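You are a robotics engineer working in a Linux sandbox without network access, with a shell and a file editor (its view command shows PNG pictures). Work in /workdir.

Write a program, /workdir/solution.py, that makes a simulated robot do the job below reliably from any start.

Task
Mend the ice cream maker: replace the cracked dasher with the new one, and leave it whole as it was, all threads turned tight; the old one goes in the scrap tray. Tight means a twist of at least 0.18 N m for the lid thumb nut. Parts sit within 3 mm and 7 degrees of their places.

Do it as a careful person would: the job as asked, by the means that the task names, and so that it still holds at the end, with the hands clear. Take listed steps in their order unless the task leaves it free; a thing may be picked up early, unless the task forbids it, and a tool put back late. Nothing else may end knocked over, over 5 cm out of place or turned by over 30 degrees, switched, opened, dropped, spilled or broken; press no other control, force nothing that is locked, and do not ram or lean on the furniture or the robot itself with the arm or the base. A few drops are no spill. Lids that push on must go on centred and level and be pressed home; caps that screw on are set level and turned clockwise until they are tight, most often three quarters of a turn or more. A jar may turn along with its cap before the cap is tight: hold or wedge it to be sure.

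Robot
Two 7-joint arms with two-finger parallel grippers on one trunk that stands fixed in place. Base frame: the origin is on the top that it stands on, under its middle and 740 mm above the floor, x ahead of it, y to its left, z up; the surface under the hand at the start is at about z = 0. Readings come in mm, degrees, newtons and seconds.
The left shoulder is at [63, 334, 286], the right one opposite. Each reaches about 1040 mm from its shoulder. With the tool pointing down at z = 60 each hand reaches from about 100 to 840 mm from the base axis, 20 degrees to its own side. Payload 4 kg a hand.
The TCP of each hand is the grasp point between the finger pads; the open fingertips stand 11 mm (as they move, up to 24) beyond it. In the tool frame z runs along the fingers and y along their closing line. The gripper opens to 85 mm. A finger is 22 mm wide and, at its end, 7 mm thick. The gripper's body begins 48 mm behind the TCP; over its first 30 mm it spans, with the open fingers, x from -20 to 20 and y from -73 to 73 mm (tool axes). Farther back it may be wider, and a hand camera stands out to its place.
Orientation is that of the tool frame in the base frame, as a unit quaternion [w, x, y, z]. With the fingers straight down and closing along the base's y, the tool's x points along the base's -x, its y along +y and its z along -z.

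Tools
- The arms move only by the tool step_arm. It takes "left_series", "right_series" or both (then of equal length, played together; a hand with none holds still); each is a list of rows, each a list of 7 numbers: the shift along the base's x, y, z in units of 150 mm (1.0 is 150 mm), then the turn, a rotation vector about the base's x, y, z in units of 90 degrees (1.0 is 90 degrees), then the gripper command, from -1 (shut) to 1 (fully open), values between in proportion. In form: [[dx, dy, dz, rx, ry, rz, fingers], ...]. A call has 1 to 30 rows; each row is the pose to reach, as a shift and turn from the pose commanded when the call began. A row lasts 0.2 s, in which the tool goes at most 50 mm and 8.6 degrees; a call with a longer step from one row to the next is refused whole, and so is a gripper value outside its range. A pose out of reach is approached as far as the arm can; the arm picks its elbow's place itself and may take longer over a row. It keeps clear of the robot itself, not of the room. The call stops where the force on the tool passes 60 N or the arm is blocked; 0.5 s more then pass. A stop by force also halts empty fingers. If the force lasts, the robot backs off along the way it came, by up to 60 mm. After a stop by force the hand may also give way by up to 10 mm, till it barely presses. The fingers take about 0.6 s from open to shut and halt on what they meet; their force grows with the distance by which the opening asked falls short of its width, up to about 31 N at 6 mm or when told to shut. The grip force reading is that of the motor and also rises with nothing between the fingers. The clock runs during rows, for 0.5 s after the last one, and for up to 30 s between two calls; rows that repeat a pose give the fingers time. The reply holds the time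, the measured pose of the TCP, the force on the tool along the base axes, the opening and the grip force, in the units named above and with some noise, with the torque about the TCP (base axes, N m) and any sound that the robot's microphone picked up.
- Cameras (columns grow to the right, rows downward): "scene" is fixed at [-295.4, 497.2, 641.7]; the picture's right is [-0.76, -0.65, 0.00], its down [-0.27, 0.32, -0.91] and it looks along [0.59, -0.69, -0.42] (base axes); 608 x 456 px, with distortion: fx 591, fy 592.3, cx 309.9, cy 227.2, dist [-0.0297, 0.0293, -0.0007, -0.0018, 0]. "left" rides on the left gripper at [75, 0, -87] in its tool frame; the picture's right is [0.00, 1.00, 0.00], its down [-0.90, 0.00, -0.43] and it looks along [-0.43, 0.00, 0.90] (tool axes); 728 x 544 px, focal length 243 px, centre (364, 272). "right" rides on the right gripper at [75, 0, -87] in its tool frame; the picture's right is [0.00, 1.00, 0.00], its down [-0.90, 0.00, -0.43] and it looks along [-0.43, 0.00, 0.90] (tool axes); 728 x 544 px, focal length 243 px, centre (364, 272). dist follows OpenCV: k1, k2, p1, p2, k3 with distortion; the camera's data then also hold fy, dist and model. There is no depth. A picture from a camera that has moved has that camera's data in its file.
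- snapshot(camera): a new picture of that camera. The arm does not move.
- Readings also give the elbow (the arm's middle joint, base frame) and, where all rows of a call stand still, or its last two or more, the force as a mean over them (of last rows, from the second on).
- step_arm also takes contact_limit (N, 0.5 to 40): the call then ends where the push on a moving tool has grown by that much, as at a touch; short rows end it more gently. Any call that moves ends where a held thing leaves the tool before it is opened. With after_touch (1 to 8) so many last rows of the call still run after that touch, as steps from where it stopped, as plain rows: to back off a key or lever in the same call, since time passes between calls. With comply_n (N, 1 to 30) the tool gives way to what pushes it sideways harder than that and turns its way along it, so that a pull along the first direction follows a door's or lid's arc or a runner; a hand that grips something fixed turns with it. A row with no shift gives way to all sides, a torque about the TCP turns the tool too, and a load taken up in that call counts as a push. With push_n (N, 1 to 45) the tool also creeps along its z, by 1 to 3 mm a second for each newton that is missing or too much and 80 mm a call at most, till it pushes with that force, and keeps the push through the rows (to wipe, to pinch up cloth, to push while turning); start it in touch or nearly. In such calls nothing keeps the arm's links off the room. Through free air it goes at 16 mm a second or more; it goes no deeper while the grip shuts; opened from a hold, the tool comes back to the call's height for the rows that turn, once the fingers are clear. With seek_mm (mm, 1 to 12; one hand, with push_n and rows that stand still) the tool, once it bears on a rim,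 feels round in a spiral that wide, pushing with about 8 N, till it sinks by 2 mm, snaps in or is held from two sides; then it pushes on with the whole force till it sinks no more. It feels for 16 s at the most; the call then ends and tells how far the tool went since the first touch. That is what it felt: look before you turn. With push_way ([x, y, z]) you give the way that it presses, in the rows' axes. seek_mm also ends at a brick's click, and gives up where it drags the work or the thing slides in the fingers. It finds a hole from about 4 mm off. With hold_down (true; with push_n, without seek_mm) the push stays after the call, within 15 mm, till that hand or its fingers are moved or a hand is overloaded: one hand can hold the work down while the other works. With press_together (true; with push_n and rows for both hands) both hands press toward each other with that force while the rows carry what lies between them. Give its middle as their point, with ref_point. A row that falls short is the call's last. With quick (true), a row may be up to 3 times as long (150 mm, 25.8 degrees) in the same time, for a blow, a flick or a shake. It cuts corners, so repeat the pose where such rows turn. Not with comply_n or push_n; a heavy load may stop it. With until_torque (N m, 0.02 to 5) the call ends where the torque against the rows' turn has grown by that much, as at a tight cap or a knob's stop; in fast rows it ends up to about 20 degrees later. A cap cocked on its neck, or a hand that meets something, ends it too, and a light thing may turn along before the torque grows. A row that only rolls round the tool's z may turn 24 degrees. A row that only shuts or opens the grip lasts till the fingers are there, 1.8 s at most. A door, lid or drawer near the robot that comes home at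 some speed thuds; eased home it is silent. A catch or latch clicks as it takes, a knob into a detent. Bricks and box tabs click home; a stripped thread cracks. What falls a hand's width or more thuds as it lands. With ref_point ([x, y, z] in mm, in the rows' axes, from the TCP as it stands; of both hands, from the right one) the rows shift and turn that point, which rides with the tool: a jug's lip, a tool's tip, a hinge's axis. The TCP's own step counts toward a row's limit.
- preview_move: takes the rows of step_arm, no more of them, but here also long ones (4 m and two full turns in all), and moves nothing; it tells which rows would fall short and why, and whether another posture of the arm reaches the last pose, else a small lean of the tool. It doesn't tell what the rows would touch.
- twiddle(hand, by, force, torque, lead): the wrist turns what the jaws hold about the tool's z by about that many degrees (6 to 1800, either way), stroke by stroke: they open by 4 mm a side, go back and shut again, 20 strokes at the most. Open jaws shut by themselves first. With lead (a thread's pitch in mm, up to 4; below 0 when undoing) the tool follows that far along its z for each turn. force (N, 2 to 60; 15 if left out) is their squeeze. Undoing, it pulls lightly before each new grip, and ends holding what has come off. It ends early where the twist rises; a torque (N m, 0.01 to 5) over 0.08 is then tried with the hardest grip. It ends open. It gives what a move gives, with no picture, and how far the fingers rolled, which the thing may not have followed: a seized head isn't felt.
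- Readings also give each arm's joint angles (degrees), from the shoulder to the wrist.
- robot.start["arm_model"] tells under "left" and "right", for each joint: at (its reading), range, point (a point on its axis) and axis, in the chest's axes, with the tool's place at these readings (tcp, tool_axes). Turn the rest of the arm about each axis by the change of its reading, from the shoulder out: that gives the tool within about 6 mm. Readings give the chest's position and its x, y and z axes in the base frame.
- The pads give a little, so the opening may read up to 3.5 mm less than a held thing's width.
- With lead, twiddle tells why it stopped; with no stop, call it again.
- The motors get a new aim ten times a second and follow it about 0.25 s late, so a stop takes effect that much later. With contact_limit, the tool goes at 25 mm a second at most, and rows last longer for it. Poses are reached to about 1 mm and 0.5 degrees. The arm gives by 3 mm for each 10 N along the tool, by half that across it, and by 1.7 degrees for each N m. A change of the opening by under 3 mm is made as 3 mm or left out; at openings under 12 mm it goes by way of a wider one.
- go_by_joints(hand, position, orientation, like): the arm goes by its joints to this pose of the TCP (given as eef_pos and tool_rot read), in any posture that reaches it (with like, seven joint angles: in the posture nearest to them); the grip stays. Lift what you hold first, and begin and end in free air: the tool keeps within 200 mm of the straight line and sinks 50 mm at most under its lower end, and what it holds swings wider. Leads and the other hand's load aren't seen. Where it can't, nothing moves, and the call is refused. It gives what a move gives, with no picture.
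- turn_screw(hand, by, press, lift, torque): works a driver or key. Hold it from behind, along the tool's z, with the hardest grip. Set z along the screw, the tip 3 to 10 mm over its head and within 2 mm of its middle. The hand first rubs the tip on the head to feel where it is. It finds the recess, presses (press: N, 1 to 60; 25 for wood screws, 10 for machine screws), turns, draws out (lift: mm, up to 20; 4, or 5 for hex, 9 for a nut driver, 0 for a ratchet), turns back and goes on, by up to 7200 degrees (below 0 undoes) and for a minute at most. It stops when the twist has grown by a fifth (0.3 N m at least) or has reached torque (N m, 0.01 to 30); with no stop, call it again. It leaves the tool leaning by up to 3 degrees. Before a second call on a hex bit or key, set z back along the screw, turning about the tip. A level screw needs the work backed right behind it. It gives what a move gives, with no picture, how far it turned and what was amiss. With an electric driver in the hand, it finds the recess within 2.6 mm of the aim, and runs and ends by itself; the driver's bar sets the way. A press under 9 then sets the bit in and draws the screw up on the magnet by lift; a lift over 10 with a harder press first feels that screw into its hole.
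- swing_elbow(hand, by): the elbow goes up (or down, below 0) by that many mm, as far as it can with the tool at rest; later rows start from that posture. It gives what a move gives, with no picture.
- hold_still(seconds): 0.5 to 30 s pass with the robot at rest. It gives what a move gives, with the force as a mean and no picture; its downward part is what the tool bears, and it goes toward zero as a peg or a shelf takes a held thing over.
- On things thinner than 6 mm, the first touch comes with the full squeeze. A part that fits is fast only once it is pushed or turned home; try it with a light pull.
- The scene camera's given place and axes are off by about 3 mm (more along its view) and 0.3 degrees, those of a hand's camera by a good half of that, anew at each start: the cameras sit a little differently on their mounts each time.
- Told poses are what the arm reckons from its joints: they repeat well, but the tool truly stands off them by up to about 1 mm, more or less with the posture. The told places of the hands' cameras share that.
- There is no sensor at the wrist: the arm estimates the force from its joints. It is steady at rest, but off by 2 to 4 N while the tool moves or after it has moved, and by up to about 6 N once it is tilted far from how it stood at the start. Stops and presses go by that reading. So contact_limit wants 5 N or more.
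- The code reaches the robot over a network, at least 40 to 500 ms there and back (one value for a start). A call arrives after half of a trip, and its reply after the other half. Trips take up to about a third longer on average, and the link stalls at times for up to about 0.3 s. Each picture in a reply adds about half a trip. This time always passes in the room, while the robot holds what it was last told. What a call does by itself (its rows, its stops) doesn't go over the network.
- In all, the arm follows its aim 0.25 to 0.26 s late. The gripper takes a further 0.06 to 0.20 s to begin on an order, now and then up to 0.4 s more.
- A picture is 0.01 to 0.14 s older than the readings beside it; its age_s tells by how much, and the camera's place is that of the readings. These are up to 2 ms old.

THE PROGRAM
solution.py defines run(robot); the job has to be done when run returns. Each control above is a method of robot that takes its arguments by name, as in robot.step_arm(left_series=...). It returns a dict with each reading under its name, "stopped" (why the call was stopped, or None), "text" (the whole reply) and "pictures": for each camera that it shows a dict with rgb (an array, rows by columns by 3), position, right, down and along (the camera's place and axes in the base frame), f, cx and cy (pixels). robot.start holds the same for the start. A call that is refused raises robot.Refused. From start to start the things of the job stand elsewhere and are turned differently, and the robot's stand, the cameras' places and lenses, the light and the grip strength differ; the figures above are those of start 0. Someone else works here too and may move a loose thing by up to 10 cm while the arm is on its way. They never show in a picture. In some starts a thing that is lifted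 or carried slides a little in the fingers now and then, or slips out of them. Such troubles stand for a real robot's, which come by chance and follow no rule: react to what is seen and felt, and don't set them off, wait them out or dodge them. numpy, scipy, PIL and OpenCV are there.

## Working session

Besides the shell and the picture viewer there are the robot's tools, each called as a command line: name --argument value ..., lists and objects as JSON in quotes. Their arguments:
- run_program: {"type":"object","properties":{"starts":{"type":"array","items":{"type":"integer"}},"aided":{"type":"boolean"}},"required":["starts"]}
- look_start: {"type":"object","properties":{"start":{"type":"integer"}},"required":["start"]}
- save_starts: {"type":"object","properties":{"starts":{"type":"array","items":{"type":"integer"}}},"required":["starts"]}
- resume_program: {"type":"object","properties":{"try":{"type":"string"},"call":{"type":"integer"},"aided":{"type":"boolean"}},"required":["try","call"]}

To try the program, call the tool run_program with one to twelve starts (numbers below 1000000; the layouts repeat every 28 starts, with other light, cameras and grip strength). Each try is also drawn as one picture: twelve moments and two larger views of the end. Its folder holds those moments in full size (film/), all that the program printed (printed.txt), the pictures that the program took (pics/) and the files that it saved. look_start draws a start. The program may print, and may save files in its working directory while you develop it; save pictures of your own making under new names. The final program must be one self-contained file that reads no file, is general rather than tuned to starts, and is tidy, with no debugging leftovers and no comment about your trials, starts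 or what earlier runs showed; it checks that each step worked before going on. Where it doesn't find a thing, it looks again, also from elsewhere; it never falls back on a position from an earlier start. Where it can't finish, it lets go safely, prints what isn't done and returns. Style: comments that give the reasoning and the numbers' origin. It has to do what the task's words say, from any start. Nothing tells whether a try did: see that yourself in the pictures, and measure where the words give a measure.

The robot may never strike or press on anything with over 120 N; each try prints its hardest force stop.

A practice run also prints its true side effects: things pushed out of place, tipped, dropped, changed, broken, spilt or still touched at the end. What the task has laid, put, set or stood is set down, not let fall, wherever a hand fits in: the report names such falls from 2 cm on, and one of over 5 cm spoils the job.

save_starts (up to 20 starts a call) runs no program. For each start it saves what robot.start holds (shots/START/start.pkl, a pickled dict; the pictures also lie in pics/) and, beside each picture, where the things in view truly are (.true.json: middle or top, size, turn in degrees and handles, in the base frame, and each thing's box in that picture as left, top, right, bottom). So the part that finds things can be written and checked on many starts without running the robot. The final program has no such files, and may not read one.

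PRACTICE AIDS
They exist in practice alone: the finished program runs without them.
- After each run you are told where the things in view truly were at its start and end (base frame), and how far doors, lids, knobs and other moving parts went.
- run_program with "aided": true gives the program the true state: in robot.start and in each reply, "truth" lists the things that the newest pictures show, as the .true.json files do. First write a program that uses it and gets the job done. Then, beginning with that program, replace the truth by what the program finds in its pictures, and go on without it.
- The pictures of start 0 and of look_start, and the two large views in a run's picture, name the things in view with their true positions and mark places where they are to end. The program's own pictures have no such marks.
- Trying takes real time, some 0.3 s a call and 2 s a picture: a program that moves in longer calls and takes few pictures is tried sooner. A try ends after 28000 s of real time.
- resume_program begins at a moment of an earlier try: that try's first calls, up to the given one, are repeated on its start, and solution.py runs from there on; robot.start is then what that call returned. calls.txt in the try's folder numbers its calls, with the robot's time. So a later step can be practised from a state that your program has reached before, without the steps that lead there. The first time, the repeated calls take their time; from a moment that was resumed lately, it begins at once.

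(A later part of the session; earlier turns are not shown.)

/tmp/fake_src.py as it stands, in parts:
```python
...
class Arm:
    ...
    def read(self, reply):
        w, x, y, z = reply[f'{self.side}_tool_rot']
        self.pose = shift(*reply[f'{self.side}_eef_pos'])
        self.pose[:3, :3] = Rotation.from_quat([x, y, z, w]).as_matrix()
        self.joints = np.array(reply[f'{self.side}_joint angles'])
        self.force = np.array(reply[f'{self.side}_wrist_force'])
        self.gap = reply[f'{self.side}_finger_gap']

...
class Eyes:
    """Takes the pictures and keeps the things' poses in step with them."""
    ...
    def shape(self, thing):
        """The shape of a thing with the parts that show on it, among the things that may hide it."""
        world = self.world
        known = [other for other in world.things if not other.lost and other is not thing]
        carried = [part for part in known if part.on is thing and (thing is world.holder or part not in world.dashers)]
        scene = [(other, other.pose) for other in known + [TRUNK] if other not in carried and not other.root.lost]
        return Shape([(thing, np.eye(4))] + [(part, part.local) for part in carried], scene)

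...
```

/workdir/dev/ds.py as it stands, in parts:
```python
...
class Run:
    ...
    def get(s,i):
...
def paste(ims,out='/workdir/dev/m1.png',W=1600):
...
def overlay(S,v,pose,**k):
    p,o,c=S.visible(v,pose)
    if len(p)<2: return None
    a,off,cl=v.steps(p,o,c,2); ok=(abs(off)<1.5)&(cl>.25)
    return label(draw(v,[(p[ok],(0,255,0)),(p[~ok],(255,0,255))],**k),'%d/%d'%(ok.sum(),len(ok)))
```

```bash
cd /workdir; cat dev/src/50_job.py dev/src/60_run.py; cat dev/log.py dev/ds.py dev/build.sh
```

```text
# ------------------------------------------------------------------------------------------ job

PITCH = 1.0  # mm a turn: the studs are M6
THREAD = 1080.0  # degrees from a nut's first bite to its seat
TIGHT = 0.3  # N m: well over the 0.18 asked for, and under the 0.45 at which the tub turns along
SEARCH = [(350, -150), (350, 150), (350, 420), (550, 150), (550, -200), (350, -450), (400, -650), (200, -100)]


class Job:
    def __init__(self, robot):
        self.robot, self.world = robot, World()
        self.arms = [Arm(robot, 'left'), Arm(robot, 'right')]
        self.planner, self.eyes = Planner(self.world, self.arms), Eyes(robot, self.world)
        self.first_views = [self.eyes.look(arm, robot.start) for arm in self.arms]

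    # ---- looking

    def survey(self):
        """Look over the table with both hands from high up, and find the large things."""
        views = list(self.first_views)
        for arm in self.arms:  # up and back from the leaflet's top, whose place is not known yet
            if arm.pose[2, 3] < 360:
                arm.step((*(arm.shoulder[:2] - arm.pose[:2, 3]) / 6, 370 - arm.pose[2, 3]))
        for arm in sorted(self.arms, key=lambda arm: arm.sign * arm.pose[1, 3]):
            self.planner.travel(arm, shift(340, arm.sign * 200, 390) @ turn(z=180) @ DOWN)
            views.append(self.eyes.look(arm))
        self.world.table = table_outline(views)
        views = [view for view in views if view.glare < 0.15] or views
        for thing in self.world.bases:
            pose = self.eyes.find(thing, views)
            if pose is not None:
                self.world.settle(thing, pose)
        self.search_lost()

    def look_at(self, point, height, views):
        """Add to some views one of a point from a new side."""
        arm, tool = self.planner.outlook(point, height, views)
        self.planner.go(arm, tool)
        if arm.load is None and arm.opening < OPEN:
            arm.jaws(OPEN)
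        views.append(self.eyes.look(arm))

    def search(self, thing):
        """Look for a thing from one place after another: round where it was last, then all over the table."""
        near = [getattr(thing, 'fell_from', None), None if thing.local is None else thing.centre(thing.pose)]
        views = []
        for point in [point for point in near if point is not None for _ in range(3)] + SEARCH:
            self.look_at(point, 330, views)
            pose = self.eyes.find(thing, views[-3:]) if len(views) > 1 else None
            if pose is not None and thing in self.world.parts:  # how it lies shows only from close by
                close = []
                for _ in range(3):
                    self.look_at(thing.centre(pose), apply(pose, thing.corners)[:, 2].max() + 90, close)
                pose = self.eyes.find(thing, close)
            if pose is not None:
                return pose
        raise Trouble(f'the {thing.name} is not to be seen')

    def search_lost(self):
        for thing in self.world.things:
            if thing.lost:
                self.world.settle(thing, self.search(thing))

    def confirm(self, view, thing):
        """Take a thing's exact place from a picture; if it is not where it was, the plan is void."""
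        before = thing.pose
        if not self.eyes.follow(thing, view):
            thing.lost = True
            raise Trouble(f'the {thing.name} is not where it was')
        if apart(before, thing.pose, 15, 10):
            raise Trouble(f'the {thing.name} has moved')

    def inspect(self, arm, part):
        """See that a part is in its place. On the machine, all but a dasher are placed best by the whole."""
        view = self.eyes.look(arm)
        self.confirm(view, part.root)
        if part in self.world.dashers and part is not part.root:
            self.confirm(view, part)

    # ---- taking

    def approach(self, part, arm, grip, width):
        """Look at a part from just above it and bring the open fingers round it."""
        self.planner.go(arm, shift(z=min(HOVER, part.lift)) @ part.pose @ grip)
        if arm.opening < OPEN:
            arm.jaws(OPEN)
        self.inspect(arm, part)
        tool = part.pose @ grip
        part.width, arm.opening = width, width + SPARE
        arm.move(shift(z=45) @ tool)
        if arm.feel(tool[2, 3]) > 3:
            part.lost = True
            raise Trouble(f'the fingers met something on their way to the {part.name}')

    def pick(self, part, arm, grip, width):
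        if part.on is arm:
            return
        self.approach(part, arm, grip, width)
        if part.threaded:
            self.unscrew(arm, part)
        else:
            arm.grip(part)
        height, (entry, lift) = arm.pose[2, 3], (part.entry, part.lift) if part.on is self.world.tub else (15, HOVER)
        part.origin = part.on, part.local
        part.on, part.local, arm.load = arm, inv(grip), part
        if arm.feel(height + entry) > 3:
            arm.feel(height)
            (part.on, part.local), arm.load = part.origin, None
            raise Trouble(f'the {part.name} does not come free')
        arm.step((0, 0, height + lift - arm.pose[2, 3]))

    def take(self, part, base, places, costs):
        """Get a part into a hand that can bring it to one of the places, if need be by way of the table."""
        for _ in range(4):
            plan = self.planner.carry(part, base, places, costs)
            if plan:
                return self.pick(part, *plan)
            self.lay_aside(part)
        raise Trouble(f'neither hand can bring the {part.name} to its place')

    # ---- putting

    def bring(self, part, base, places, costs):
        """Carry a held part to over the best of the places and look at both; gives that place as seen now."""
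        arm, world = part.on, self.world
        for _ in range(3):
            held = part.local
            place, cost = self.planner.goal(arm, part, held, part.width, base, places, costs)
            if np.isinf(cost):
                break
            pose = place if base is None else base.pose @ place
            hover = shift(z=part.lift if base is world.tub else HOVER) @ pose @ inv(held)
            closing = base is world.tub and part is world.lid
            self.planner.go(arm, hover @ PEEK if closing else hover)
            view = self.eyes.look(arm)
            self.eyes.follow(part, view)
            if base is not None:
                self.confirm(view, base)
            if closing:
                self.confirm(view, world.new)
                if not self.stands(world.new):
                    raise Trouble('the new dasher no longer stands straight')
            if not apart(held, part.local, 12, 6):
                return place if base is None else base.pose @ place
        raise Trouble(f'the {part.name} cannot be brought to its place as it is held')

    def release(self, arm, part, base, pose):
        arm.load = None
        part.rest(base, pose)
        arm.jaws(part.width + SPARE)
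        arm.step((0, 0, HOVER), mm=20)

    def set_down(self, part, base, places, costs):
        """Put a held part on the table or in the tray, letting go only once it rests there."""
        arm, pose = part.on, self.bring(part, base, places, costs)
        tool = pose @ inv(part.local)
        arm.move(shift(z=40) @ tool)
        # A dasher that lies tips in the fingers under 3 N, too little to feel: it is taken by height.
        beyond = 2 if part in self.world.dashers else 8
        if arm.feel(tool[2, 3] + 8) > 3 or abs(arm.feel(tool[2, 3], 2, beyond)) > 7:
            raise Trouble(f'the {part.name} did not come to rest at the height expected')
        if part in self.world.dashers:  # let go, its shaft sinks level
            pose[:3, :3] = turn(*np.degrees(np.cross((0, 0, pose[2, 2]), pose[:3, 2])))[:3, :3] @ pose[:3, :3]
        self.release(arm, part, base, pose)
        self.inspect(arm, part)

    def lay_aside(self, part):
        """Put a part on a free place of the table, in the handiest stance that a hand can give it."""
        for stance in part.stances:
            spots = self.planner.spots(part, stance)
            plan = self.planner.carry(part, None, *spots)
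            if plan:
                self.pick(part, *plan)
                return self.set_down(part, None, *spots)
        raise Trouble(f'neither hand can lay the {part.name} aside')

    def insert(self, part, yaws, costs=0.0, proud=0.0):
        """Lower a part onto the machine, at one of the yaws, until it is no more than `proud` short of its seat."""
        goal = self.world.tub, part.seat @ turn(z=np.array(yaws)), costs + np.zeros(len(yaws))
        self.take(part, *goal)
        arm, pose = part.on, self.bring(part, *goal)
        arm.move(shift(z=part.lift) @ pose @ inv(part.local))
        height = part.entry
        for nudge in part.nudges:
            tool = pose @ nudge @ inv(part.local)
            arm.move(shift(z=height + 5) @ tool)
            height = proud + arm.feel(tool[2, 3] + proud, 2 if height < 30 else 3, beyond=5)
            if height < proud + 3:
                return arm, pose
            arm.step((0, 0, 4))
        raise Trouble(f'the {part.name} stops {height:.0f} mm above its seat')

    def fit(self, part, yaws, costs=0.0):
        arm, pose = self.insert(part, yaws, costs)
        arm.step((0, 0, -5), mm=1.5, contact_limit=10)  # press it home
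        self.release(arm, part, self.world.tub, pose)
        self.inspect(arm, part)

    def stands(self, dasher):
        """Whether a dasher stands in the can as it should; left to lean, it would tip by 9 degrees."""
        return dasher.on is self.world.tub and tilt_between(dasher.local, dasher.seat) < 2.5 and not all(
            apart(dasher.local, dasher.seat @ turn(z=yaw), 4, 5) for yaw in (0, 180))

    # ---- threads

    def wind(self, arm, nut, angle):
        """Turn a nut by an angle (positive undoes it) in strokes as long as the room allows.

        The fingers are round the nut at the start, open or shut, and hold it at the end.
        """
        low, high, cost = self.planner.sweep(arm, nut)
        if not np.isfinite(cost):
            raise Trouble(f'there is no room to turn the {nut.name}')
        way, left = np.sign(angle), abs(angle)
        guard = {'until_torque': 0.4} if way < 0 else {}
        middle = (low + high) / 2
        yaw = middle + (yaw_of(arm.pose) - middle + 180) % 360 - 180
        while left > 0:
            room = high - yaw if way > 0 else yaw - low
            wanted = min(left, high - low)
            if room < (min(wanted, 60) if arm.opening == 0 else wanted):
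                arm.jaws(nut.width + 12)
                arm.roll(way * (room - wanted))
                yaw, room = yaw + way * (room - wanted), wanted
            if arm.opening > 0:
                arm.grip(nut)
            stroke = way * min(left, room)
            if arm.roll(stroke, stroke / 360 * PITCH, **guard):
                return
            yaw, left = yaw + stroke, left - abs(stroke)

    @staticmethod
    def holds(arm):
        """Try a gripped nut with a light pull: on its thread it resists with the tub's weight."""
        arm.step(hold=2)
        slack = arm.force[2]
        arm.step((0, 0, 3), hold=3)
        pull = slack - arm.force[2]
        arm.step((0, 0, -3))
        return pull > 4

    def unscrew(self, arm, nut):
        for angle in (THREAD + 120, *[240] * 6):
            self.wind(arm, nut, angle)
            if not self.holds(arm):
                nut.threaded = False
                return
        raise Trouble(f'the {nut.name} does not come off')

    # ---- the steps

    def take_off(self, part):
        for _ in range(4):
            if part.on is None and abs(part.pose[2, 3]) < 3 and part.pose[2, 2] > 0.99:
                return
            self.lay_aside(part)
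        raise Trouble(f'the {part.name} does not stand on the table')

    def scrap(self, part):
        if part.on is self.world.tray:
            return
        # Lying along the tray with its foot on the floor (4 mm up), the shaft rising by 9 degrees:
        # that keeps the fingertips off the floor and leaves the dasher 1 cm to sink.
        skew, end, face = np.array(list(product(range(-36, 37, 12), (0, 180), (90, -90)))).T
        lying = shift(z=9) @ turn(z=end + skew) @ turn(y=81) @ turn(z=face)
        corners = apply(lying, part.corners)[..., :2]
        goal = self.world.tray, shift(*-(corners.min(1) + corners.max(1)).T / 2) @ lying, np.abs(skew) / 20
        self.take(part, *goal)
        self.set_down(part, *goal)

    def stand(self, dasher):
        # A hand that cannot give it the right yaw stands it at another, and it is then taken anew.
        yaws = np.arange(0, 360, 30)
        for _ in range(4):
            if self.stands(dasher):
                return
            self.fit(dasher, yaws, 6.0 * (yaws % 180 > 0))
        raise Trouble(f'the {dasher.name} does not stand straight')

    def close(self, lid):
        if not self.stands(self.world.new):
            self.take_off(lid)
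            self.stand(self.world.new)
        self.fit(lid, [0])

    def screw_on(self, nut):
        tub, proud = self.world.tub, THREAD / 360 * PITCH
        if nut.threaded:
            plan = self.planner.carry(nut, tub, nut.local[None], np.zeros(1))
            if not plan:
                raise Trouble(f'neither hand can reach the {nut.name}')
            arm = plan[0]
            self.approach(nut, *plan)
        else:
            arm, pose = self.insert(nut, range(0, 360, 20), proud=proud)
            # The stud now holds it level. However it sat in the fingers, they take it anew by its axis.
            arm.load, nut.threaded = None, True
            nut.rest(tub, pose)
            arm.jaws(nut.width + 12)
            upright = shift(z=proud) @ pose @ nut.grasps[0].tools[0]
            arm.move(shift(*upright[:3, 3]) @ turn(z=yaw_of(arm.pose) + 180) @ DOWN)
            self.wind(arm, nut, -(THREAD - 90))
        reply = arm.call(self.robot.twiddle, hand=arm.side, by=THREAD + 120, lead=PITCH, torque=TIGHT, force=30)
        arm.grip(nut)
        nut.threaded = self.holds(arm)
        if not nut.threaded or 'rose' not in reply['text']:
            raise Trouble(f'the {nut.name} does not get tight')
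        self.release(arm, nut, tub, nut.pose)

    def crown(self, crank):
        self.fit(crank, [(yaw_of(self.world.new.local) + 45) % 90 - 45])  # its hole has to match the dasher's square

    def steps(self):
        world = self.world
        return [('find the things', self.survey),
                *[(f'take off the {part.name}', self.take_off, part) for part in (world.crank, *world.nuts, world.lid)],
                ('lay the cracked dasher in the scrap tray', self.scrap, world.old),
                ('put in the new dasher', self.stand, world.new),
                ('put on the lid', self.close, world.lid),
                *[(f'screw the {nut.name} tight', self.screw_on, nut) for nut in world.nuts],
                ('put on the crank', self.crown, world.crank)]

    # ---- carrying them out

    def back_off(self):
        """Raise the hands from their work: a held dasher has to clear the tub, the fingers the crank."""
        for arm in self.arms:
            if arm.load is None and arm.opening == 0:
                arm.jaws(min(arm.gap + SPARE, OPEN))
            height = 310 if arm.load in self.world.dashers else 270
            if arm.pose[2, 3] < height - 5:
                arm.feel(min(height, arm.pose[2, 3] + 140))

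    def let_go(self):
        """Lower what a hand still holds until it touches, and leave it there."""
        for arm in self.arms:
            if arm.load:
                arm.feel(arm.pose[2, 3] - apply(arm.load.pose, arm.load.corners)[:, 2].min())
                self.release(arm, arm.load, None, arm.load.pose)

    def attempt(self, name, step, *arguments):
        """Carry out a step; after trouble, look for what is lost and plan the step anew."""
        for again in range(9):
            self.planner.doubt = 0.5 * max(again - 1, 0)
            try:
                if again:
                    self.back_off()
                    self.search_lost()
                if again % 3 == 2:
                    self.lay_down()  # a fresh grip may help
                step(*arguments)
                return True
            except (Trouble, self.robot.Refused) as trouble:
                print(f'Trying to {name}: {trouble}.')
        return False

    def lay_down(self):
        for arm in self.arms:
            if arm.load and arm.load not in self.world.dashers:
                self.lay_aside(arm.load)

    def run(self):
        steps = self.steps()
        while steps and self.attempt(*steps[0]):
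            steps.pop(0)
        for ending in (self.back_off, self.lay_down, self.let_go, self.back_off):
            try:
                ending()
            except (Trouble, self.robot.Refused) as trouble:
                print(f'Clearing the hands: {trouble}.')
        if steps:
            print('Not done: ' + '; '.join(step[0] for step in steps) + '.')


def run(robot):
    Job(robot).run()


# ================= development only: logging =================
import pickle, time, sys
np.set_printoptions(suppress=True, precision=1, linewidth=250)
_LOG = open('log.txt', 'w'); _LOOKS = []; _S = {'clock': 0, 'n': 0, 'step': ''}
def log(*a): print(*a, file=_LOG, flush=True)
_call = Arm.call
def _where():
    f = sys._getframe(2); n = []
    while f and len(n) < 3:
        if f.f_code.co_name not in ('step', 'call', 'wrapped'): n.append(f.f_code.co_name)
        f = f.f_back
    return '<'.join(n)
def call(self, control, **a):
    w = _where()
    def wrapped(**a):
        r = control(**a); self.read(r); _S['clock'] = r['clock']; _S['n'] += 1
        extra = [l[:110] for l in r['text'].split('\n') if not l.startswith(('left_', 'right_', 'chest', 'clock', 'left joints', 'right joints'))]
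        extra = ['TOUCH' if 'changed by as much' in l else l for l in extra]
        e = Rotation.from_matrix((self.pose @ DOWN)[:3, :3]).as_euler('xyz', degrees=True)
        log('%3d %5.1f' % (_S['n'], r['clock']), self.side[0], w, self.pose[:3, 3], e, 'f', self.force, 'tz', r[self.side + '_torque'][2], 'gap', self.gap, 'q', self.joints.round().astype(int), *extra)
        return r
    return _call(self, wrapped, **a)
Arm.call = call
def _state(world):
    return {t.name: (None if t.on is None else getattr(t.on, 'name', None) or t.on.side, t.local) for t in world.bases + world.parts}
class _Spy:
    def __init__(s, robot): s._r = robot
    def __getattr__(s, n): return getattr(s._r, n)
    def snapshot(s, camera):
        r = s._r.snapshot(camera=camera); _S['n'] += 1; job = _S['job']
        t = r.get('truth'); _S['truth'] = t = t['things'] if isinstance(t, dict) else t
        p = r['pictures'][camera]; name = 'look%03d.png' % len(_LOOKS)
        cv2.imwrite(name, np.ascontiguousarray(p['rgb'][..., ::-1]))
        _LOOKS.append(dict(file=name, camera=camera, picture={k: v for k, v in p.items() if k != 'rgb'}, truth=t, step=_S['step'], where=_where(), call=_S['n'],
                           state=_state(job.world), table=job.world.table, arms={a.side: (a.pose, a.gap, a.joints, a.opening) for a in job.arms}))
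        pickle.dump(_LOOKS, open('looks.pkl', 'wb')); log('%3d LOOK' % _S['n'], name, camera, _where())
        return r
_attempt = Job.attempt
def attempt(self, name, step, *a):
    _S['step'] = name; log('====', name, 'call', _S['n'])
    def step2(*a):
        try: step(*a)
        except Trouble as t: log('!!!! TROUBLE', t); raise
    return _attempt(self, name, step2, *a)
Job.attempt = attempt
_NAMES = {'tub': 'ice cream tub', 'crank': 'ice cream crank', 'lid': 'ice cream lid', 'first thumb nut': 'lid thumb nut', 'second thumb nut': 'lid thumb nut', 'leaflet': 'ice cream leaflet'}
def _err(thing, pose):
    c = [(np.array(t['centre']) - thing.centre(pose), t) for t in _S.get('truth') or [] if t['name'] == _NAMES.get(thing.name, thing.name)]
    if not c: return ''
    d, t = min(c, key=lambda x: norm(x[0])); return 'true-est %s yaw %d/%.1f tilt %d/%.1f' % (d, t['yaw'], yaw_of(pose), t['tilt'], tilt_between(pose, np.eye(4)))
_follow, _find, _fit = Eyes.follow, Eyes.find, Shape.fit
def fit(self, *a):
    r = _fit(self, *a); _S['shares'].append(r[1]); return r
def follow(self, thing, view):
    P = thing.pose; _S['shares'] = []; ok = _follow(self, thing, view)
    log('      follow', thing.name, ok, '%.2f' % max(_S['shares']), 'moved', *difference(P, thing.pose), _err(thing, thing.pose)); return ok
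def find(self, thing, views, *a):
    _S['shares'] = [0]; P = _find(self, thing, views, *a)
    log('      find', thing.name, '%.2f' % max(_S['shares']), *(() if P is None else (P[:3, 3], _err(thing, P)))); return P
Eyes.follow, Eyes.find, Shape.fit = follow, find, fit
def run(robot):
    pickle.dump(dict(robot.start), open('start.pkl', 'wb'))
    job = _S['job'] = Job(_Spy(robot)); t0 = time.process_time()
    job.run(); print('t', _S['clock']); log('cpu', time.process_time() - t0)
"""offline data set of logged looks"""
import sys,pickle,glob,time,os
sys.path.insert(0,'/workdir/dev')
_src=''.join(open(f).read() for f in sorted(glob.glob('/workdir/dev/src/[0-9]*.py')))
_f='/tmp/ds_src%d.py'%os.getpid(); open(_f,'w').write(_src); exec(compile(_src,_f,'exec'))
CC=float(os.environ.get('CC',.5))
np.set_printoptions(suppress=True,precision=2,linewidth=220)
NAMES = {'tub': 'ice cream tub', 'crank': 'ice cream crank', 'lid': 'ice cream lid', 'first thumb nut': 'lid thumb nut', 'second thumb nut': 'lid thumb nut','scrap tray': 'scrap', 'leaflet': 'ice cream leaflet'}
class A:
    def __init__(s,side): s.side=side; s.mount=CAMERA.copy()
def truth_of(thing,truth):
    c=[t for t in truth or [] if t['name']==NAMES.get(thing.name,thing.name)]
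    if thing.root.local is not None: c.sort(key=lambda t:norm(np.array(t.get('centre',t.get('top')))-middle(thing)))
    return c[0] if c else None
def middle(thing,pose=None): return apply(thing.pose if pose is None else pose,((thing.low+thing.high)/2)[None])[0]
def flat_pose(thing,t):
    P=shift(*t.get('centre',t.get('top')))@turn(z=t['yaw'])@shift(*-(thing.low+thing.high)/2); P[2,3]=0; return P
class Run:
    def __init__(s,d):
        s.d=d if d.startswith('/') else '/workdir/runs/'+d; s.name=s.d.split('/')[-1]
        s.looks=pickle.load(open(s.d+'/looks.pkl','rb')); s.start=pickle.load(open(s.d+'/start.pkl','rb'))
        class R: start=s.start
        s.arms={h:Arm(R,h) for h in('left','right')}
        for a in s.arms.values():
            a.off=np.zeros(3)
        t=s.start.get('truth'); s.t0=t['things'] if isinstance(t,dict) else t
        s.pose0={h:a.pose.copy() for h,a in s.arms.items()}
        f=s.d+'/mount%s.pkl'%CC
        if not os.path.exists(f):
            O={h:[mount_offset(v)] for (h,a),v in zip(s.arms.items(),s.start_views())}
            for i,l in enumerate(s.looks):
                if l['arms'][l['camera']][1]>84:
                    w,v,a=s.get(i); O[a.side].append(mount_offset(v))
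            pickle.dump(O,open(f,'wb'))
        s.offsets=pickle.load(open(f,'rb'))
        for h,a in s.arms.items(): a.off=np.median(s.offsets[h],0)
    def start_views(s):
        V=[]
        for h,a in s.arms.items(): a.read(s.start); V.append(View(s.start['pictures'][h],a,a.off))
        return V
    def get(s,i):
        l=s.looks[i]; w=World(); w.table=s.looks[-1]['table'][:,:2]
        for h,a in s.arms.items(): a.pose,a.gap,a.joints,a.opening=l['arms'][h][:4]; a.load=None
        by={t.name:t for t in w.bases+w.parts}; by.update(s.arms)
        for t in w.bases+w.parts:
            on,t.local=l['state'][t.name]; t.on=by.get(on)
            if on in s.arms: s.arms[on].load=t
        for t in w.bases:
            for tr in [k['truth'] for k in s.looks[i::-1]]+[k['truth'] for k in s.looks[:2]]+[s.t0]:
                tt=truth_of(t,tr)
                if tt: t.local=flat_pose(t,tt); break
        a=s.arms[l['camera']]
        v=View(dict(l['picture'],rgb=cv2.imread(s.d+'/'+l['file'])[...,::-1]),a,a.off)
        for t in w.bases+w.parts: t.lost=t.local is None
        return w,v,a
def runs(pat='01[5-9]*'):
    return [Run(d) for d in sorted(glob.glob('/workdir/runs/'+pat)) if os.path.exists(d+'/looks.pkl') and os.path.exists(d+'/start.pkl')]
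def draw(view,items,k=3,margin=15,size=None):
    """items: (points, colour)"""
    U=np.vstack([view.project(p) for p,c in items]); U=np.clip(U,0,[727,543])
    lo=np.maximum(U.min(0)-margin,0).astype(int); hi=np.minimum(U.max(0)+margin,[728,544]).astype(int)
    if size: k=min(size/max(hi-lo),6)
    im=cv2.resize(view.rgb[lo[1]:hi[1],lo[0]:hi[0]].astype(np.uint8),None,fx=k,fy=k,interpolation=cv2.INTER_CUBIC)
    for p,c in items:
        for u in (view.project(p)-lo+.5)*k-.5: cv2.circle(im,(int(u[0]*16),int(u[1]*16)),16,c,-1,cv2.LINE_AA,4)
    return im
def label(im,t):
    im=np.ascontiguousarray(im); cv2.putText(im,t,(2,11),0,.4,(0,0,0),3); cv2.putText(im,t,(2,11),0,.4,(255,255,0),1); return im
def paste(ims,out='/workdir/dev/m1.png',W=1600):
    from PIL import Image
    x=y=h=0; pos=[]
    for im in ims:
        if x+im.shape[1]>W and x>0: x=0;y+=h;h=0
        pos.append((x,y)); x+=im.shape[1]+4; h=max(h,im.shape[0]+4)
    M=Image.new('RGB',(max(p[0]+im.shape[1] for p,im in zip(pos,ims)),y+h))
    for p,im in zip(pos,ims): M.paste(Image.fromarray(im),p)
    M.save(out)
def overlay(S,v,pose,**k):
    p,o,c=S.visible(v,pose)
    if len(p)<2: return None
    a,off,cl=v.steps(p,o,c,2); ok=(abs(off)<1.5)&(cl>.25)
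    return label(draw(v,[(p[ok],(0,255,0)),(p[~ok],(255,0,255))],**k),'%d/%d'%(ok.sum(),len(ok)))
cd /workdir; cat dev/src/[0-9]*.py "$@" > solution.py; python3 -c "import ast;ast.parse(open('/workdir/solution.py').read())"; python3 -m pyflakes solution.py 2>/dev/null | head
```

```bash
cd /workdir; for s in 5 13; do echo "#### $s"; grep -E "====|TROUBLE|LOOK|follow|find" runs/020_start$s/log.txt | cut -c1-190 | head -90; done
```

```text
#### 5
==== find the things call 0
  3 LOOK look000.png left look<survey<step2
  5 LOOK look001.png right look<survey<step2
      find tub 0.71 [ 294.3 -157.6    0. ] true-est [-0.3  0.6  0.5] yaw -109/-108.6 tilt 0/0.0
      find dasher holder 0.72 [ 337.3 -387.5    0. ] true-est [-0.3  0.5  0.5] yaw -129/-129.2 tilt 0/0.0
      find scrap tray 0.81 [275.2 135.8  -0. ] true-est [1.8 0.2 0. ] yaw -56/-56.1 tilt 0/0.0
      find leaflet 0.72 [ 588.7 -166.     0. ] true-est [-0.3  0.9  0. ] yaw -103/-102.6 tilt 0/0.0
==== take off the crank call 5
  8 LOOK look002.png right look<inspect<approach
      follow tub True 0.87 moved [-0.4 -0.   0. ] [ 0.   0.  -0.2] true-est [0.1 0.7 0.5] yaw -109/-108.8 tilt 0/0.0
 16 LOOK look003.png right look<bring<set_down
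      follow crank True 0.88 moved [-0.2 -0.2  0.1] [ 0. -0.  0.] true-est [-0.1  0.1  1.1] yaw -135/-134.8 tilt 1/0.3
 22 LOOK look004.png right look<inspect<set_down
      follow crank True 0.87 moved [-0.6 -0.3  0. ] [0.  0.  0.5] true-est [0.3 0.3 1.5] yaw -135/-134.5 tilt 0/0.0
==== take off the first thumb nut call 22
 26 LOOK look005.png right look<inspect<approach
      follow tub True 0.89 moved [-0.   0.1  0. ] [0. 0. 0.] true-est [0.1 0.6 0.4] yaw -109/-108.8 tilt 0/0.0
 53 LOOK look006.png right look<bring<set_down
      follow first thumb nut True 0.80 moved [ 0.1 -0.3  0.2] [ 0.  0. -0.] true-est [0.2 0.2 0.3] yaw -67/-45.0 tilt 0/0.3
 59 LOOK look007.png right look<inspect<set_down
      follow first thumb nut True 0.85 moved [-0.  -0.2  0. ] [ 0.  0. -0.] true-est [0.  0.2 1. ] yaw -67/-45.0 tilt 0/0.0
==== take off the second thumb nut call 59
 63 LOOK look008.png right look<inspect<approach
      follow tub True 0.90 moved [-0.  -0.4  0. ] [0.  0.  0.1] true-est [0.1 0.9 0.4] yaw -109/-108.7 tilt 0/0.0
 89 LOOK look009.png right look<bring<set_down
      follow second thumb nut True 0.82 moved [-0.2 -0.3  0.3] [-0.  0. -0.] true-est [ 0.4  0.4 -0.4] yaw -133/-89.7 tilt 0/0.2
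 95 LOOK look010.png right look<inspect<set_down
      follow second thumb nut True 0.87 moved [-0.3  0.4  0. ] [ 0.  0. -0.] true-est [0.3 0.6 1. ] yaw -133/-90.0 tilt 0/0.0
==== take off the lid call 95
 98 LOOK look011.png right look<inspect<approach
      follow tub True 0.92 moved [-0.1  0.6  0. ] [0.  0.  0.1] true-est [0.2 0.3 0.4] yaw -109/-108.6 tilt 0/0.0
106 LOOK look012.png right look<bring<set_down
      follow lid True 0.93 moved [-0.1  0.3  0.5] [ 0.1 -0.1  0.1] true-est [ 0.2  0.4 -1. ] yaw -180/-180.0 tilt 0/0.2
112 LOOK look013.png right look<inspect<set_down
      follow lid True 0.93 moved [0.8 0.5 0. ] [0.  0.  0.2] true-est [ 0.2 -0.5 -0. ] yaw -180/-179.8 tilt 0/0.0
==== lay the cracked dasher in the scrap tray call 112
116 LOOK look014.png right look<inspect<approach
      follow tub True 0.84 moved [-0.5  0.4 -0. ] [ 0.   0.  -0.1] true-est [ 0.7 -0.1  0.4] yaw -109/-108.7 tilt 0/0.0
      follow cracked dasher True 0.89 moved [ 1.5 -0.5 -0.1] [-0.2 -0.8  0. ] true-est [ 0.2  0.1 -0.7] yaw -109/-108.7 tilt 0/0.8
125 LOOK look015.png right look<bring<set_down
      follow cracked dasher True 0.95 moved [ 0.5 -0.2 -0.4] [-0.5 -0.3 -0.2] true-est [-1.3  0.5  0.4] yaw 34/33.7 tilt 80/80.5
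      follow scrap tray True 0.72 moved [ 3.  -0.6  0.5] [ 0.   0.  -0.2] true-est [-1.3  0.9 -0.5] yaw -56/-56.3 tilt 0/0.0
131 LOOK look016.png right look<inspect<set_down
      follow scrap tray True 0.82 moved [-0.3 -1.   0. ] [ 0.   0.  -0.1] true-est [-1.   1.8 -0.5] yaw -56/-56.4 tilt 0/0.0
      follow cracked dasher True 0.90 moved [ 1.   0.3 -0. ] [-0.  -0.   0.1] true-est [-0.6  1.4 -0.7] yaw 34/33.7 tilt 90/89.9
==== put in the new dasher call 131
136 LOOK look017.png right look<inspect<approach
      follow dasher holder True 0.94 moved [-0.2  0.8  0. ] [ 0.   0.  -0.1] true-est [-0.1 -0.3  0.5] yaw -129/-129.2 tilt 0/0.0
      follow new dasher True 0.94 moved [0.1 0.1 0. ] [ 0.1 -0.1 -0. ] true-est [-0.1 -0.3 -0.8] yaw -129/-129.3 tilt 0/0.1
144 LOOK look018.png right look<bring<insert
      follow new dasher True 0.91 moved [0.3 0.1 0.2] [ 0.  -0.1 -0.2] true-est [ 0.2  0.5 -0.5] yaw -109/-109.1 tilt 0/0.2
      follow tub True 0.93 moved [ 0.3 -0.1 -0. ] [0.  0.  0.1] true-est [0.4 0.  0.4] yaw -109/-108.7 tilt 0/0.0
152 LOOK look019.png right look<inspect<fit
      follow tub True 0.92 moved [-0.2  0.3 -0. ] [0.  0.  0.1] true-est [ 0.6 -0.3  0.5] yaw -109/-108.5 tilt 0/0.0
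      follow new dasher True 0.61 moved [ 0.1  0.2 -0. ] [ 0.1 -0.1  0.1] true-est [ 0.7 -0.4 -0.8] yaw -108/-108.4 tilt 0/0.1
==== put on the lid call 152
156 LOOK look020.png right look<inspect<approach
      follow lid True 0.94 moved [0.4 0.  0. ] [ 0.   0.  -0.1] true-est [-0.1 -0.5 -0.1] yaw -180/-180.0 tilt 0/0.0
165 LOOK look021.png right look<bring<insert
      follow lid True 0.90 moved [0.3 0.1 0.6] [ 0.1 -0.3  0.1] true-est [ 0.6  0.2 -0.6] yaw -109/-108.7 tilt 0/0.5
      follow tub True 0.91 moved [ 0.  -0.7 -0. ] [ 0.   0.  -0.2] true-est [0.6 0.4 0.5] yaw -109/-108.7 tilt 0/0.0
      follow new dasher True 0.76 moved [ 3.8  1.  -0. ] [ 0.5 -2.   0.3] true-est [-0.4  0.1 -0.7] yaw -108/-108.2 tilt 0/2.2
!!!! TROUBLE the new dasher no longer stands straight
170 LOOK look022.png right look<bring<set_down
      follow lid True 0.93 moved [-0.   0.1  0.1] [ 0.1  0.  -0. ] true-est [ 0.  -0.3 -1. ] yaw 180/180.0 tilt 0/0.2
176 LOOK look023.png right look<inspect<set_down
      follow lid True 0.93 moved [0.4 0.3 0.8] [0.  0.  0.1] true-est [-0.4 -0.3 -0.8] yaw 180/-179.9 tilt 0/0.0
180 LOOK look024.png right look<inspect<approach
      follow tub True 0.93 moved [ 0.3  0.4 -0. ] [0.  0.  0.2] true-est [0.3 0.  0.5] yaw -109/-108.5 tilt 0/0.0
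      follow new dasher False 0.58 moved [0. 0. 0.] [0. 0. 0.] true-est [-0.7 -0.3 -0.7] yaw -108/-108.1 tilt 0/2.2
!!!! TROUBLE the new dasher is not where it was
183 LOOK look025.png right look<look_at<search
185 LOOK look026.png right look<look_at<search
      find new dasher 0.61 [ 297.3 -155.6   18. ] true-est [-0.5 -0.6 -0.7] yaw -108/-108.1 tilt 0/2.2
187 LOOK look027.png right look<look_at<search
189 LOOK look028.png right look<look_at<search
191 LOOK look029.png right look<look_at<search
      find new dasher 0.55 [ 297.3 -155.6   18. ] true-est [-0.4 -0.6 -0.7] yaw -108/-108.0 tilt 0/2.2
195 LOOK look030.png right look<inspect<approach
      follow lid True 0.94 moved [-0.6  0.2 -0. ] [ 0.   0.  -0.2] true-est [ 0.2 -0.5 -0.8] yaw 180/179.9 tilt 0/0.0
204 LOOK look031.png right look<bring<insert
      follow lid True 0.89 moved [ 0.4  0.1 -0.2] [ 0.1 -0.2 -0.1] true-est [ 0.5  0.7 -0.7] yaw -108/-108.4 tilt 0/0.2
      follow tub True 0.89 moved [-0.9 -0.2 -0. ] [0. 0. 0.] true-est [1.2 0.2 0.5] yaw -109/-108.5 tilt 0/0.0
      follow new dasher True 0.85 moved [ 4.9 -1.2  0.5] [-0.2 -3.3 -0.2] true-est [-0.   0.6 -0.8] yaw -108/-108.1 tilt 0/5.4
!!!! TROUBLE the new dasher no longer stands straight
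209 LOOK look032.png right look<bring<set_down
      follow lid True 0.93 moved [ 0.  -0.  -0.1] [0.2 0.  0.1] true-est [-0.3 -0.1 -0.8] yaw -180/-179.9 tilt 0/0.4
215 LOOK look033.png right look<inspect<set_down
      follow lid True 0.94 moved [0.5 0.6 0. ] [0.  0.  0.4] true-est [ 0.5 -0.6 -0. ] yaw -180/-179.6 tilt 0/0.0
219 LOOK look034.png right look<inspect<approach
#### 13
==== find the things call 0
  3 LOOK look000.png left look<survey<step2
  5 LOOK look001.png right look<survey<step2
      find tub 0.82 [ 222.8 -148.7    0. ] true-est [ 0.2 -0.3  0.5] yaw -76/-76.4 tilt 0/0.0
      find dasher holder 0.81 [ 236.1 -366.8   -0. ] true-est [-0.1  0.8  0.5] yaw -55/125.0 tilt 0/0.0
      find scrap tray 0.77 [325.2 120.8   0. ] true-est [-0.2 -0.8 -0. ] yaw -118/62.5 tilt 0/0.0
      find leaflet 0.88 [ 628.6 -168.1    0. ] true-est [-0.3  0.1  0. ] yaw -94/-94.0 tilt 0/0.0
==== take off the crank call 5
  8 LOOK look002.png right look<inspect<approach
      follow tub True 0.83 moved [0.2 0.1 0. ] [0.  0.  0.1] true-est [ 0.1 -0.4  0.5] yaw -76/-76.3 tilt 0/0.0
 16 LOOK look003.png right look<bring<set_down
      follow crank True 0.86 moved [ 0.   0.  -0.1] [ 0.1 -0.1 -0.1] true-est [-0.4 -0.   2.2] yaw -135/-135.2 tilt 1/0.3
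 22 LOOK look004.png right look<inspect<set_down
      follow crank True 0.88 moved [0.8 0.2 0. ] [0.  0.  0.2] true-est [ 0.  -0.3  1.5] yaw -135/-134.8 tilt 0/0.0
==== take off the first thumb nut call 22
 27 LOOK look005.png left look<inspect<approach
      follow tub True 0.88 moved [ 0.7 -0.3  0. ] [ 0.   0.  -0.1] true-est [-0.6 -0.   0.5] yaw -76/-76.4 tilt 0/0.0
 53 LOOK look006.png left look<bring<set_down
      follow first thumb nut True 0.81 moved [ 1.4 -1.   4. ] [-2.6 -2.9  0.9] true-est [-0.6  0.4 -0.6] yaw -90/-44.1 tilt 0/4.0
 59 LOOK look007.png left look<inspect<set_down
      follow first thumb nut True 0.84 moved [-1.6  1.1  0. ] [ 0.  0. -0.] true-est [-0.4 -0.1  1. ] yaw -91/-45.0 tilt 0/0.0
==== take off the second thumb nut call 59
 65 LOOK look008.png right look<inspect<approach
      follow tub True 0.88 moved [-0.4  0.   0. ] [0.  0.  0.2] true-est [-0.2 -0.   0.5] yaw -76/-76.3 tilt 0/0.0
 92 LOOK look009.png right look<bring<set_down
      follow second thumb nut True 0.80 moved [ 0.3  0.1 -0.1] [ 0.  -0.1  0. ] true-est [-0.1 -0.1  1.1] yaw -163/-134.9 tilt 0/0.1
 98 LOOK look010.png right look<inspect<set_down
      follow second thumb nut True 0.85 moved [0.2 0.2 0. ] [0. 0. 0.] true-est [-0.2 -0.2  1. ] yaw -163/-135.0 tilt 0/0.0
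==== take off the lid call 98
102 LOOK look011.png right look<inspect<approach
      follow tub True 0.94 moved [ 0.1 -0.1  0. ] [0.  0.  0.1] true-est [-0.3  0.   0.4] yaw -76/-76.2 tilt 0/0.0
111 LOOK look012.png right look<bring<set_down
      follow lid True 0.95 moved [0.1 0.1 0.3] [0.1 0.  0.2] true-est [ 0.1 -0.2 -0.5] yaw -90/-89.9 tilt 0/0.2
117 LOOK look013.png right look<inspect<set_down
      follow lid True 0.93 moved [0.4 0.1 0. ] [0.  0.  0.1] true-est [ 0.6 -0.1 -0. ] yaw -90/-89.9 tilt 0/0.0
==== lay the cracked dasher in the scrap tray call 117
122 LOOK look014.png right look<inspect<approach
      follow tub True 0.72 moved [-0.9  0.2 -0.5] [0.  0.  0.1] true-est [ 0.6 -0.2  1. ] yaw -76/-76.1 tilt 0/0.0
      follow cracked dasher True 0.91 moved [ 2.1  0.2 -0.1] [ 0.2 -1.   0. ] true-est [-0.2 -0.1 -0.2] yaw -76/-76.1 tilt 0/1.0
131 LOOK look015.png right look<bring<set_down
      follow cracked dasher True 0.93 moved [-0.8  0.  -1.3] [-2.1 -1.5  0.8] true-est [0.2 0.4 0.1] yaw -27/-26.8 tilt 80/79.9
      follow scrap tray True 0.72 moved [ 0.6 -0.5  0.3] [ 0.   0.  -0.1] true-est [-0.7 -0.4 -0.3] yaw -118/62.4 tilt 0/0.0
137 LOOK look016.png right look<inspect<set_down
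      follow scrap tray True 0.82 moved [-0.1 -0.7  0. ] [ 0.   0.  -0.1] true-est [-0.6  0.3 -0.3] yaw -118/62.3 tilt 0/0.0
      follow cracked dasher True 0.91 moved [-0.4  0.9 -0. ] [-0.   0.   0.3] true-est [ 0.   0.5 -0.5] yaw -28/-27.5 tilt 90/89.9
==== put in the new dasher call 137
141 LOOK look017.png right look<inspect<approach
      follow dasher holder True 0.94 moved [0.6 1.  0. ] [0.  0.  0.1] true-est [-0.7 -0.3  0.5] yaw -55/125.1 tilt 0/0.0
      follow new dasher True 0.95 moved [0.  0.1 0. ] [ 0.2 -0.1 -0. ] true-est [-0.6 -0.2 -0.8] yaw -55/125.0 tilt 0/0.2
149 LOOK look018.png right look<bring<insert
      follow new dasher True 0.92 moved [0.8 0.2 0. ] [ 0.1 -0.3  0. ] true-est [-0.4 -0.6 -1.1] yaw -76/104.2 tilt 0/0.5
      follow tub True 0.94 moved [ 1.  -0.3 -0. ] [ 0.  0. -0.] true-est [-0.4  0.1  1. ] yaw -76/-76.2 tilt 0/0.0
157 LOOK look019.png right look<inspect<fit
      follow tub True 0.91 moved [ 0.1 -0.  -0. ] [ 0.   0.  -0.1] true-est [-0.5  0.1  1. ] yaw -76/-76.2 tilt 0/0.0
      follow new dasher False 0.54 moved [0. 0. 0.] [0. 0. 0.] true-est [-0.5 -0.9 -0.2] yaw -76/103.8 tilt 0/0.0
!!!! TROUBLE the new dasher is not where it was
161 LOOK look020.png right look<look_at<search
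163 LOOK look021.png right look<look_at<search
      find new dasher 0.59 [ 223.4 -149.2   17.5] true-est [-0.4 -0.8 -0.2] yaw -76/103.6 tilt 0/0.0
165 LOOK look022.png right look<look_at<search
167 LOOK look023.png right look<look_at<search
169 LOOK look024.png right look<look_at<search
      find new dasher 0.62 [ 223.  -149.2   17.5] true-est [-0.  -0.8 -0.2] yaw -76/103.8 tilt 0/0.0
==== put on the lid call 169
172 LOOK look025.png right look<inspect<approach
      follow lid False 0.05 moved [0. 0. 0.] [0. 0. 0.] true-est [-20.4  90.9  -0. ] yaw -90/-89.9 tilt 0/0.0
!!!! TROUBLE the lid is not where it was
175 LOOK look026.png right look<look_at<search
177 LOOK look027.png right look<look_at<search
      find lid 0.96 [ 380.  -387.8    0. ] true-est [ 0.  -1.2  0. ] yaw -90/90.5 tilt 0/0.0
179 LOOK look028.png right look<look_at<search
181 LOOK look029.png right look<look_at<search
183 LOOK look030.png right look<look_at<search
      find lid 0.94 [ 379.9 -388.1    0. ] true-est [ 0.1 -0.9 -0. ] yaw -90/-89.6 tilt 0/0.0
185 LOOK look031.png right look<inspect<approach
      follow lid True 0.96 moved [-0.  -0.2  0. ] [ 0.   0.  -0.1] true-est [ 0.1 -0.7 -0. ] yaw -90/-89.8 tilt 0/0.0
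193 LOOK look032.png right look<bring<insert
      follow lid True 0.90 moved [0.4 0.1 0.3] [ 0.1 -0.1  0.3] true-est [ 0.  -0.  -0.1] yaw -76/-76.0 tilt 0/0.6
      follow tub True 0.92 moved [-0.3  0.2 -0. ] [ 0.  0. -0.] true-est [-0.2 -0.1  1. ] yaw -76/-76.3 tilt 0/0.0
      follow new dasher True 0.82 moved [7.3 1.7 0.2] [ 1.4 -4.3 -0. ] true-est [-1.3 -0.7 -0.2] yaw -76/103.7 tilt 0/4.5
!!!! TROUBLE the new dasher no longer stands straight
198 LOOK look033.png right look<bring<set_down
      follow lid True 0.94 moved [-0.1  0.   0.1] [ 0.   0.1 -0. ] true-est [ 0.1  0.1 -0. ] yaw -90/-89.8 tilt 0/0.2
204 LOOK look034.png right look<inspect<set_down
      follow lid True 0.94 moved [ 0.2 -0.   0. ] [0.  0.  0.1] true-est [-0.2  0.  -0. ] yaw -90/-89.9 tilt 0/0.0
208 LOOK look035.png right look<inspect<approach
      follow tub True 0.92 moved [-0.4  0.2 -0. ] [0.  0.  0.1] true-est [ 0.2 -0.3  1. ] yaw -76/-76.2 tilt 0/0.0
      follow new dasher False 0.58 moved [0. 0. 0.] [0. 0. 0.] true-est [-0.8 -0.9 -0.2] yaw -76/103.8 tilt 0/4.5
!!!! TROUBLE the new dasher is not where it was
211 LOOK look036.png right look<look_at<search
```

```bash
cd /workdir/dev; cat > t1.py <<'E'
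exec(open('/workdir/dev/ds.py').read())
ims=[]
for n,I in (('020_start5',(19,21,24)),('020_start13',(19,32,35))):
    R=Run(n)
    for i in I:
        w,v,a=R.get(i); E=Eyes(None,w); w.new.on=w.tub; w.new.local=w.new.seat
        S=E.shape(w.new)
        ims.append(overlay(S,v,w.new.pose,size=420,margin=40))
paste(ims,W=1300)
E
python3 t1.py
```

```text
(no output)
```

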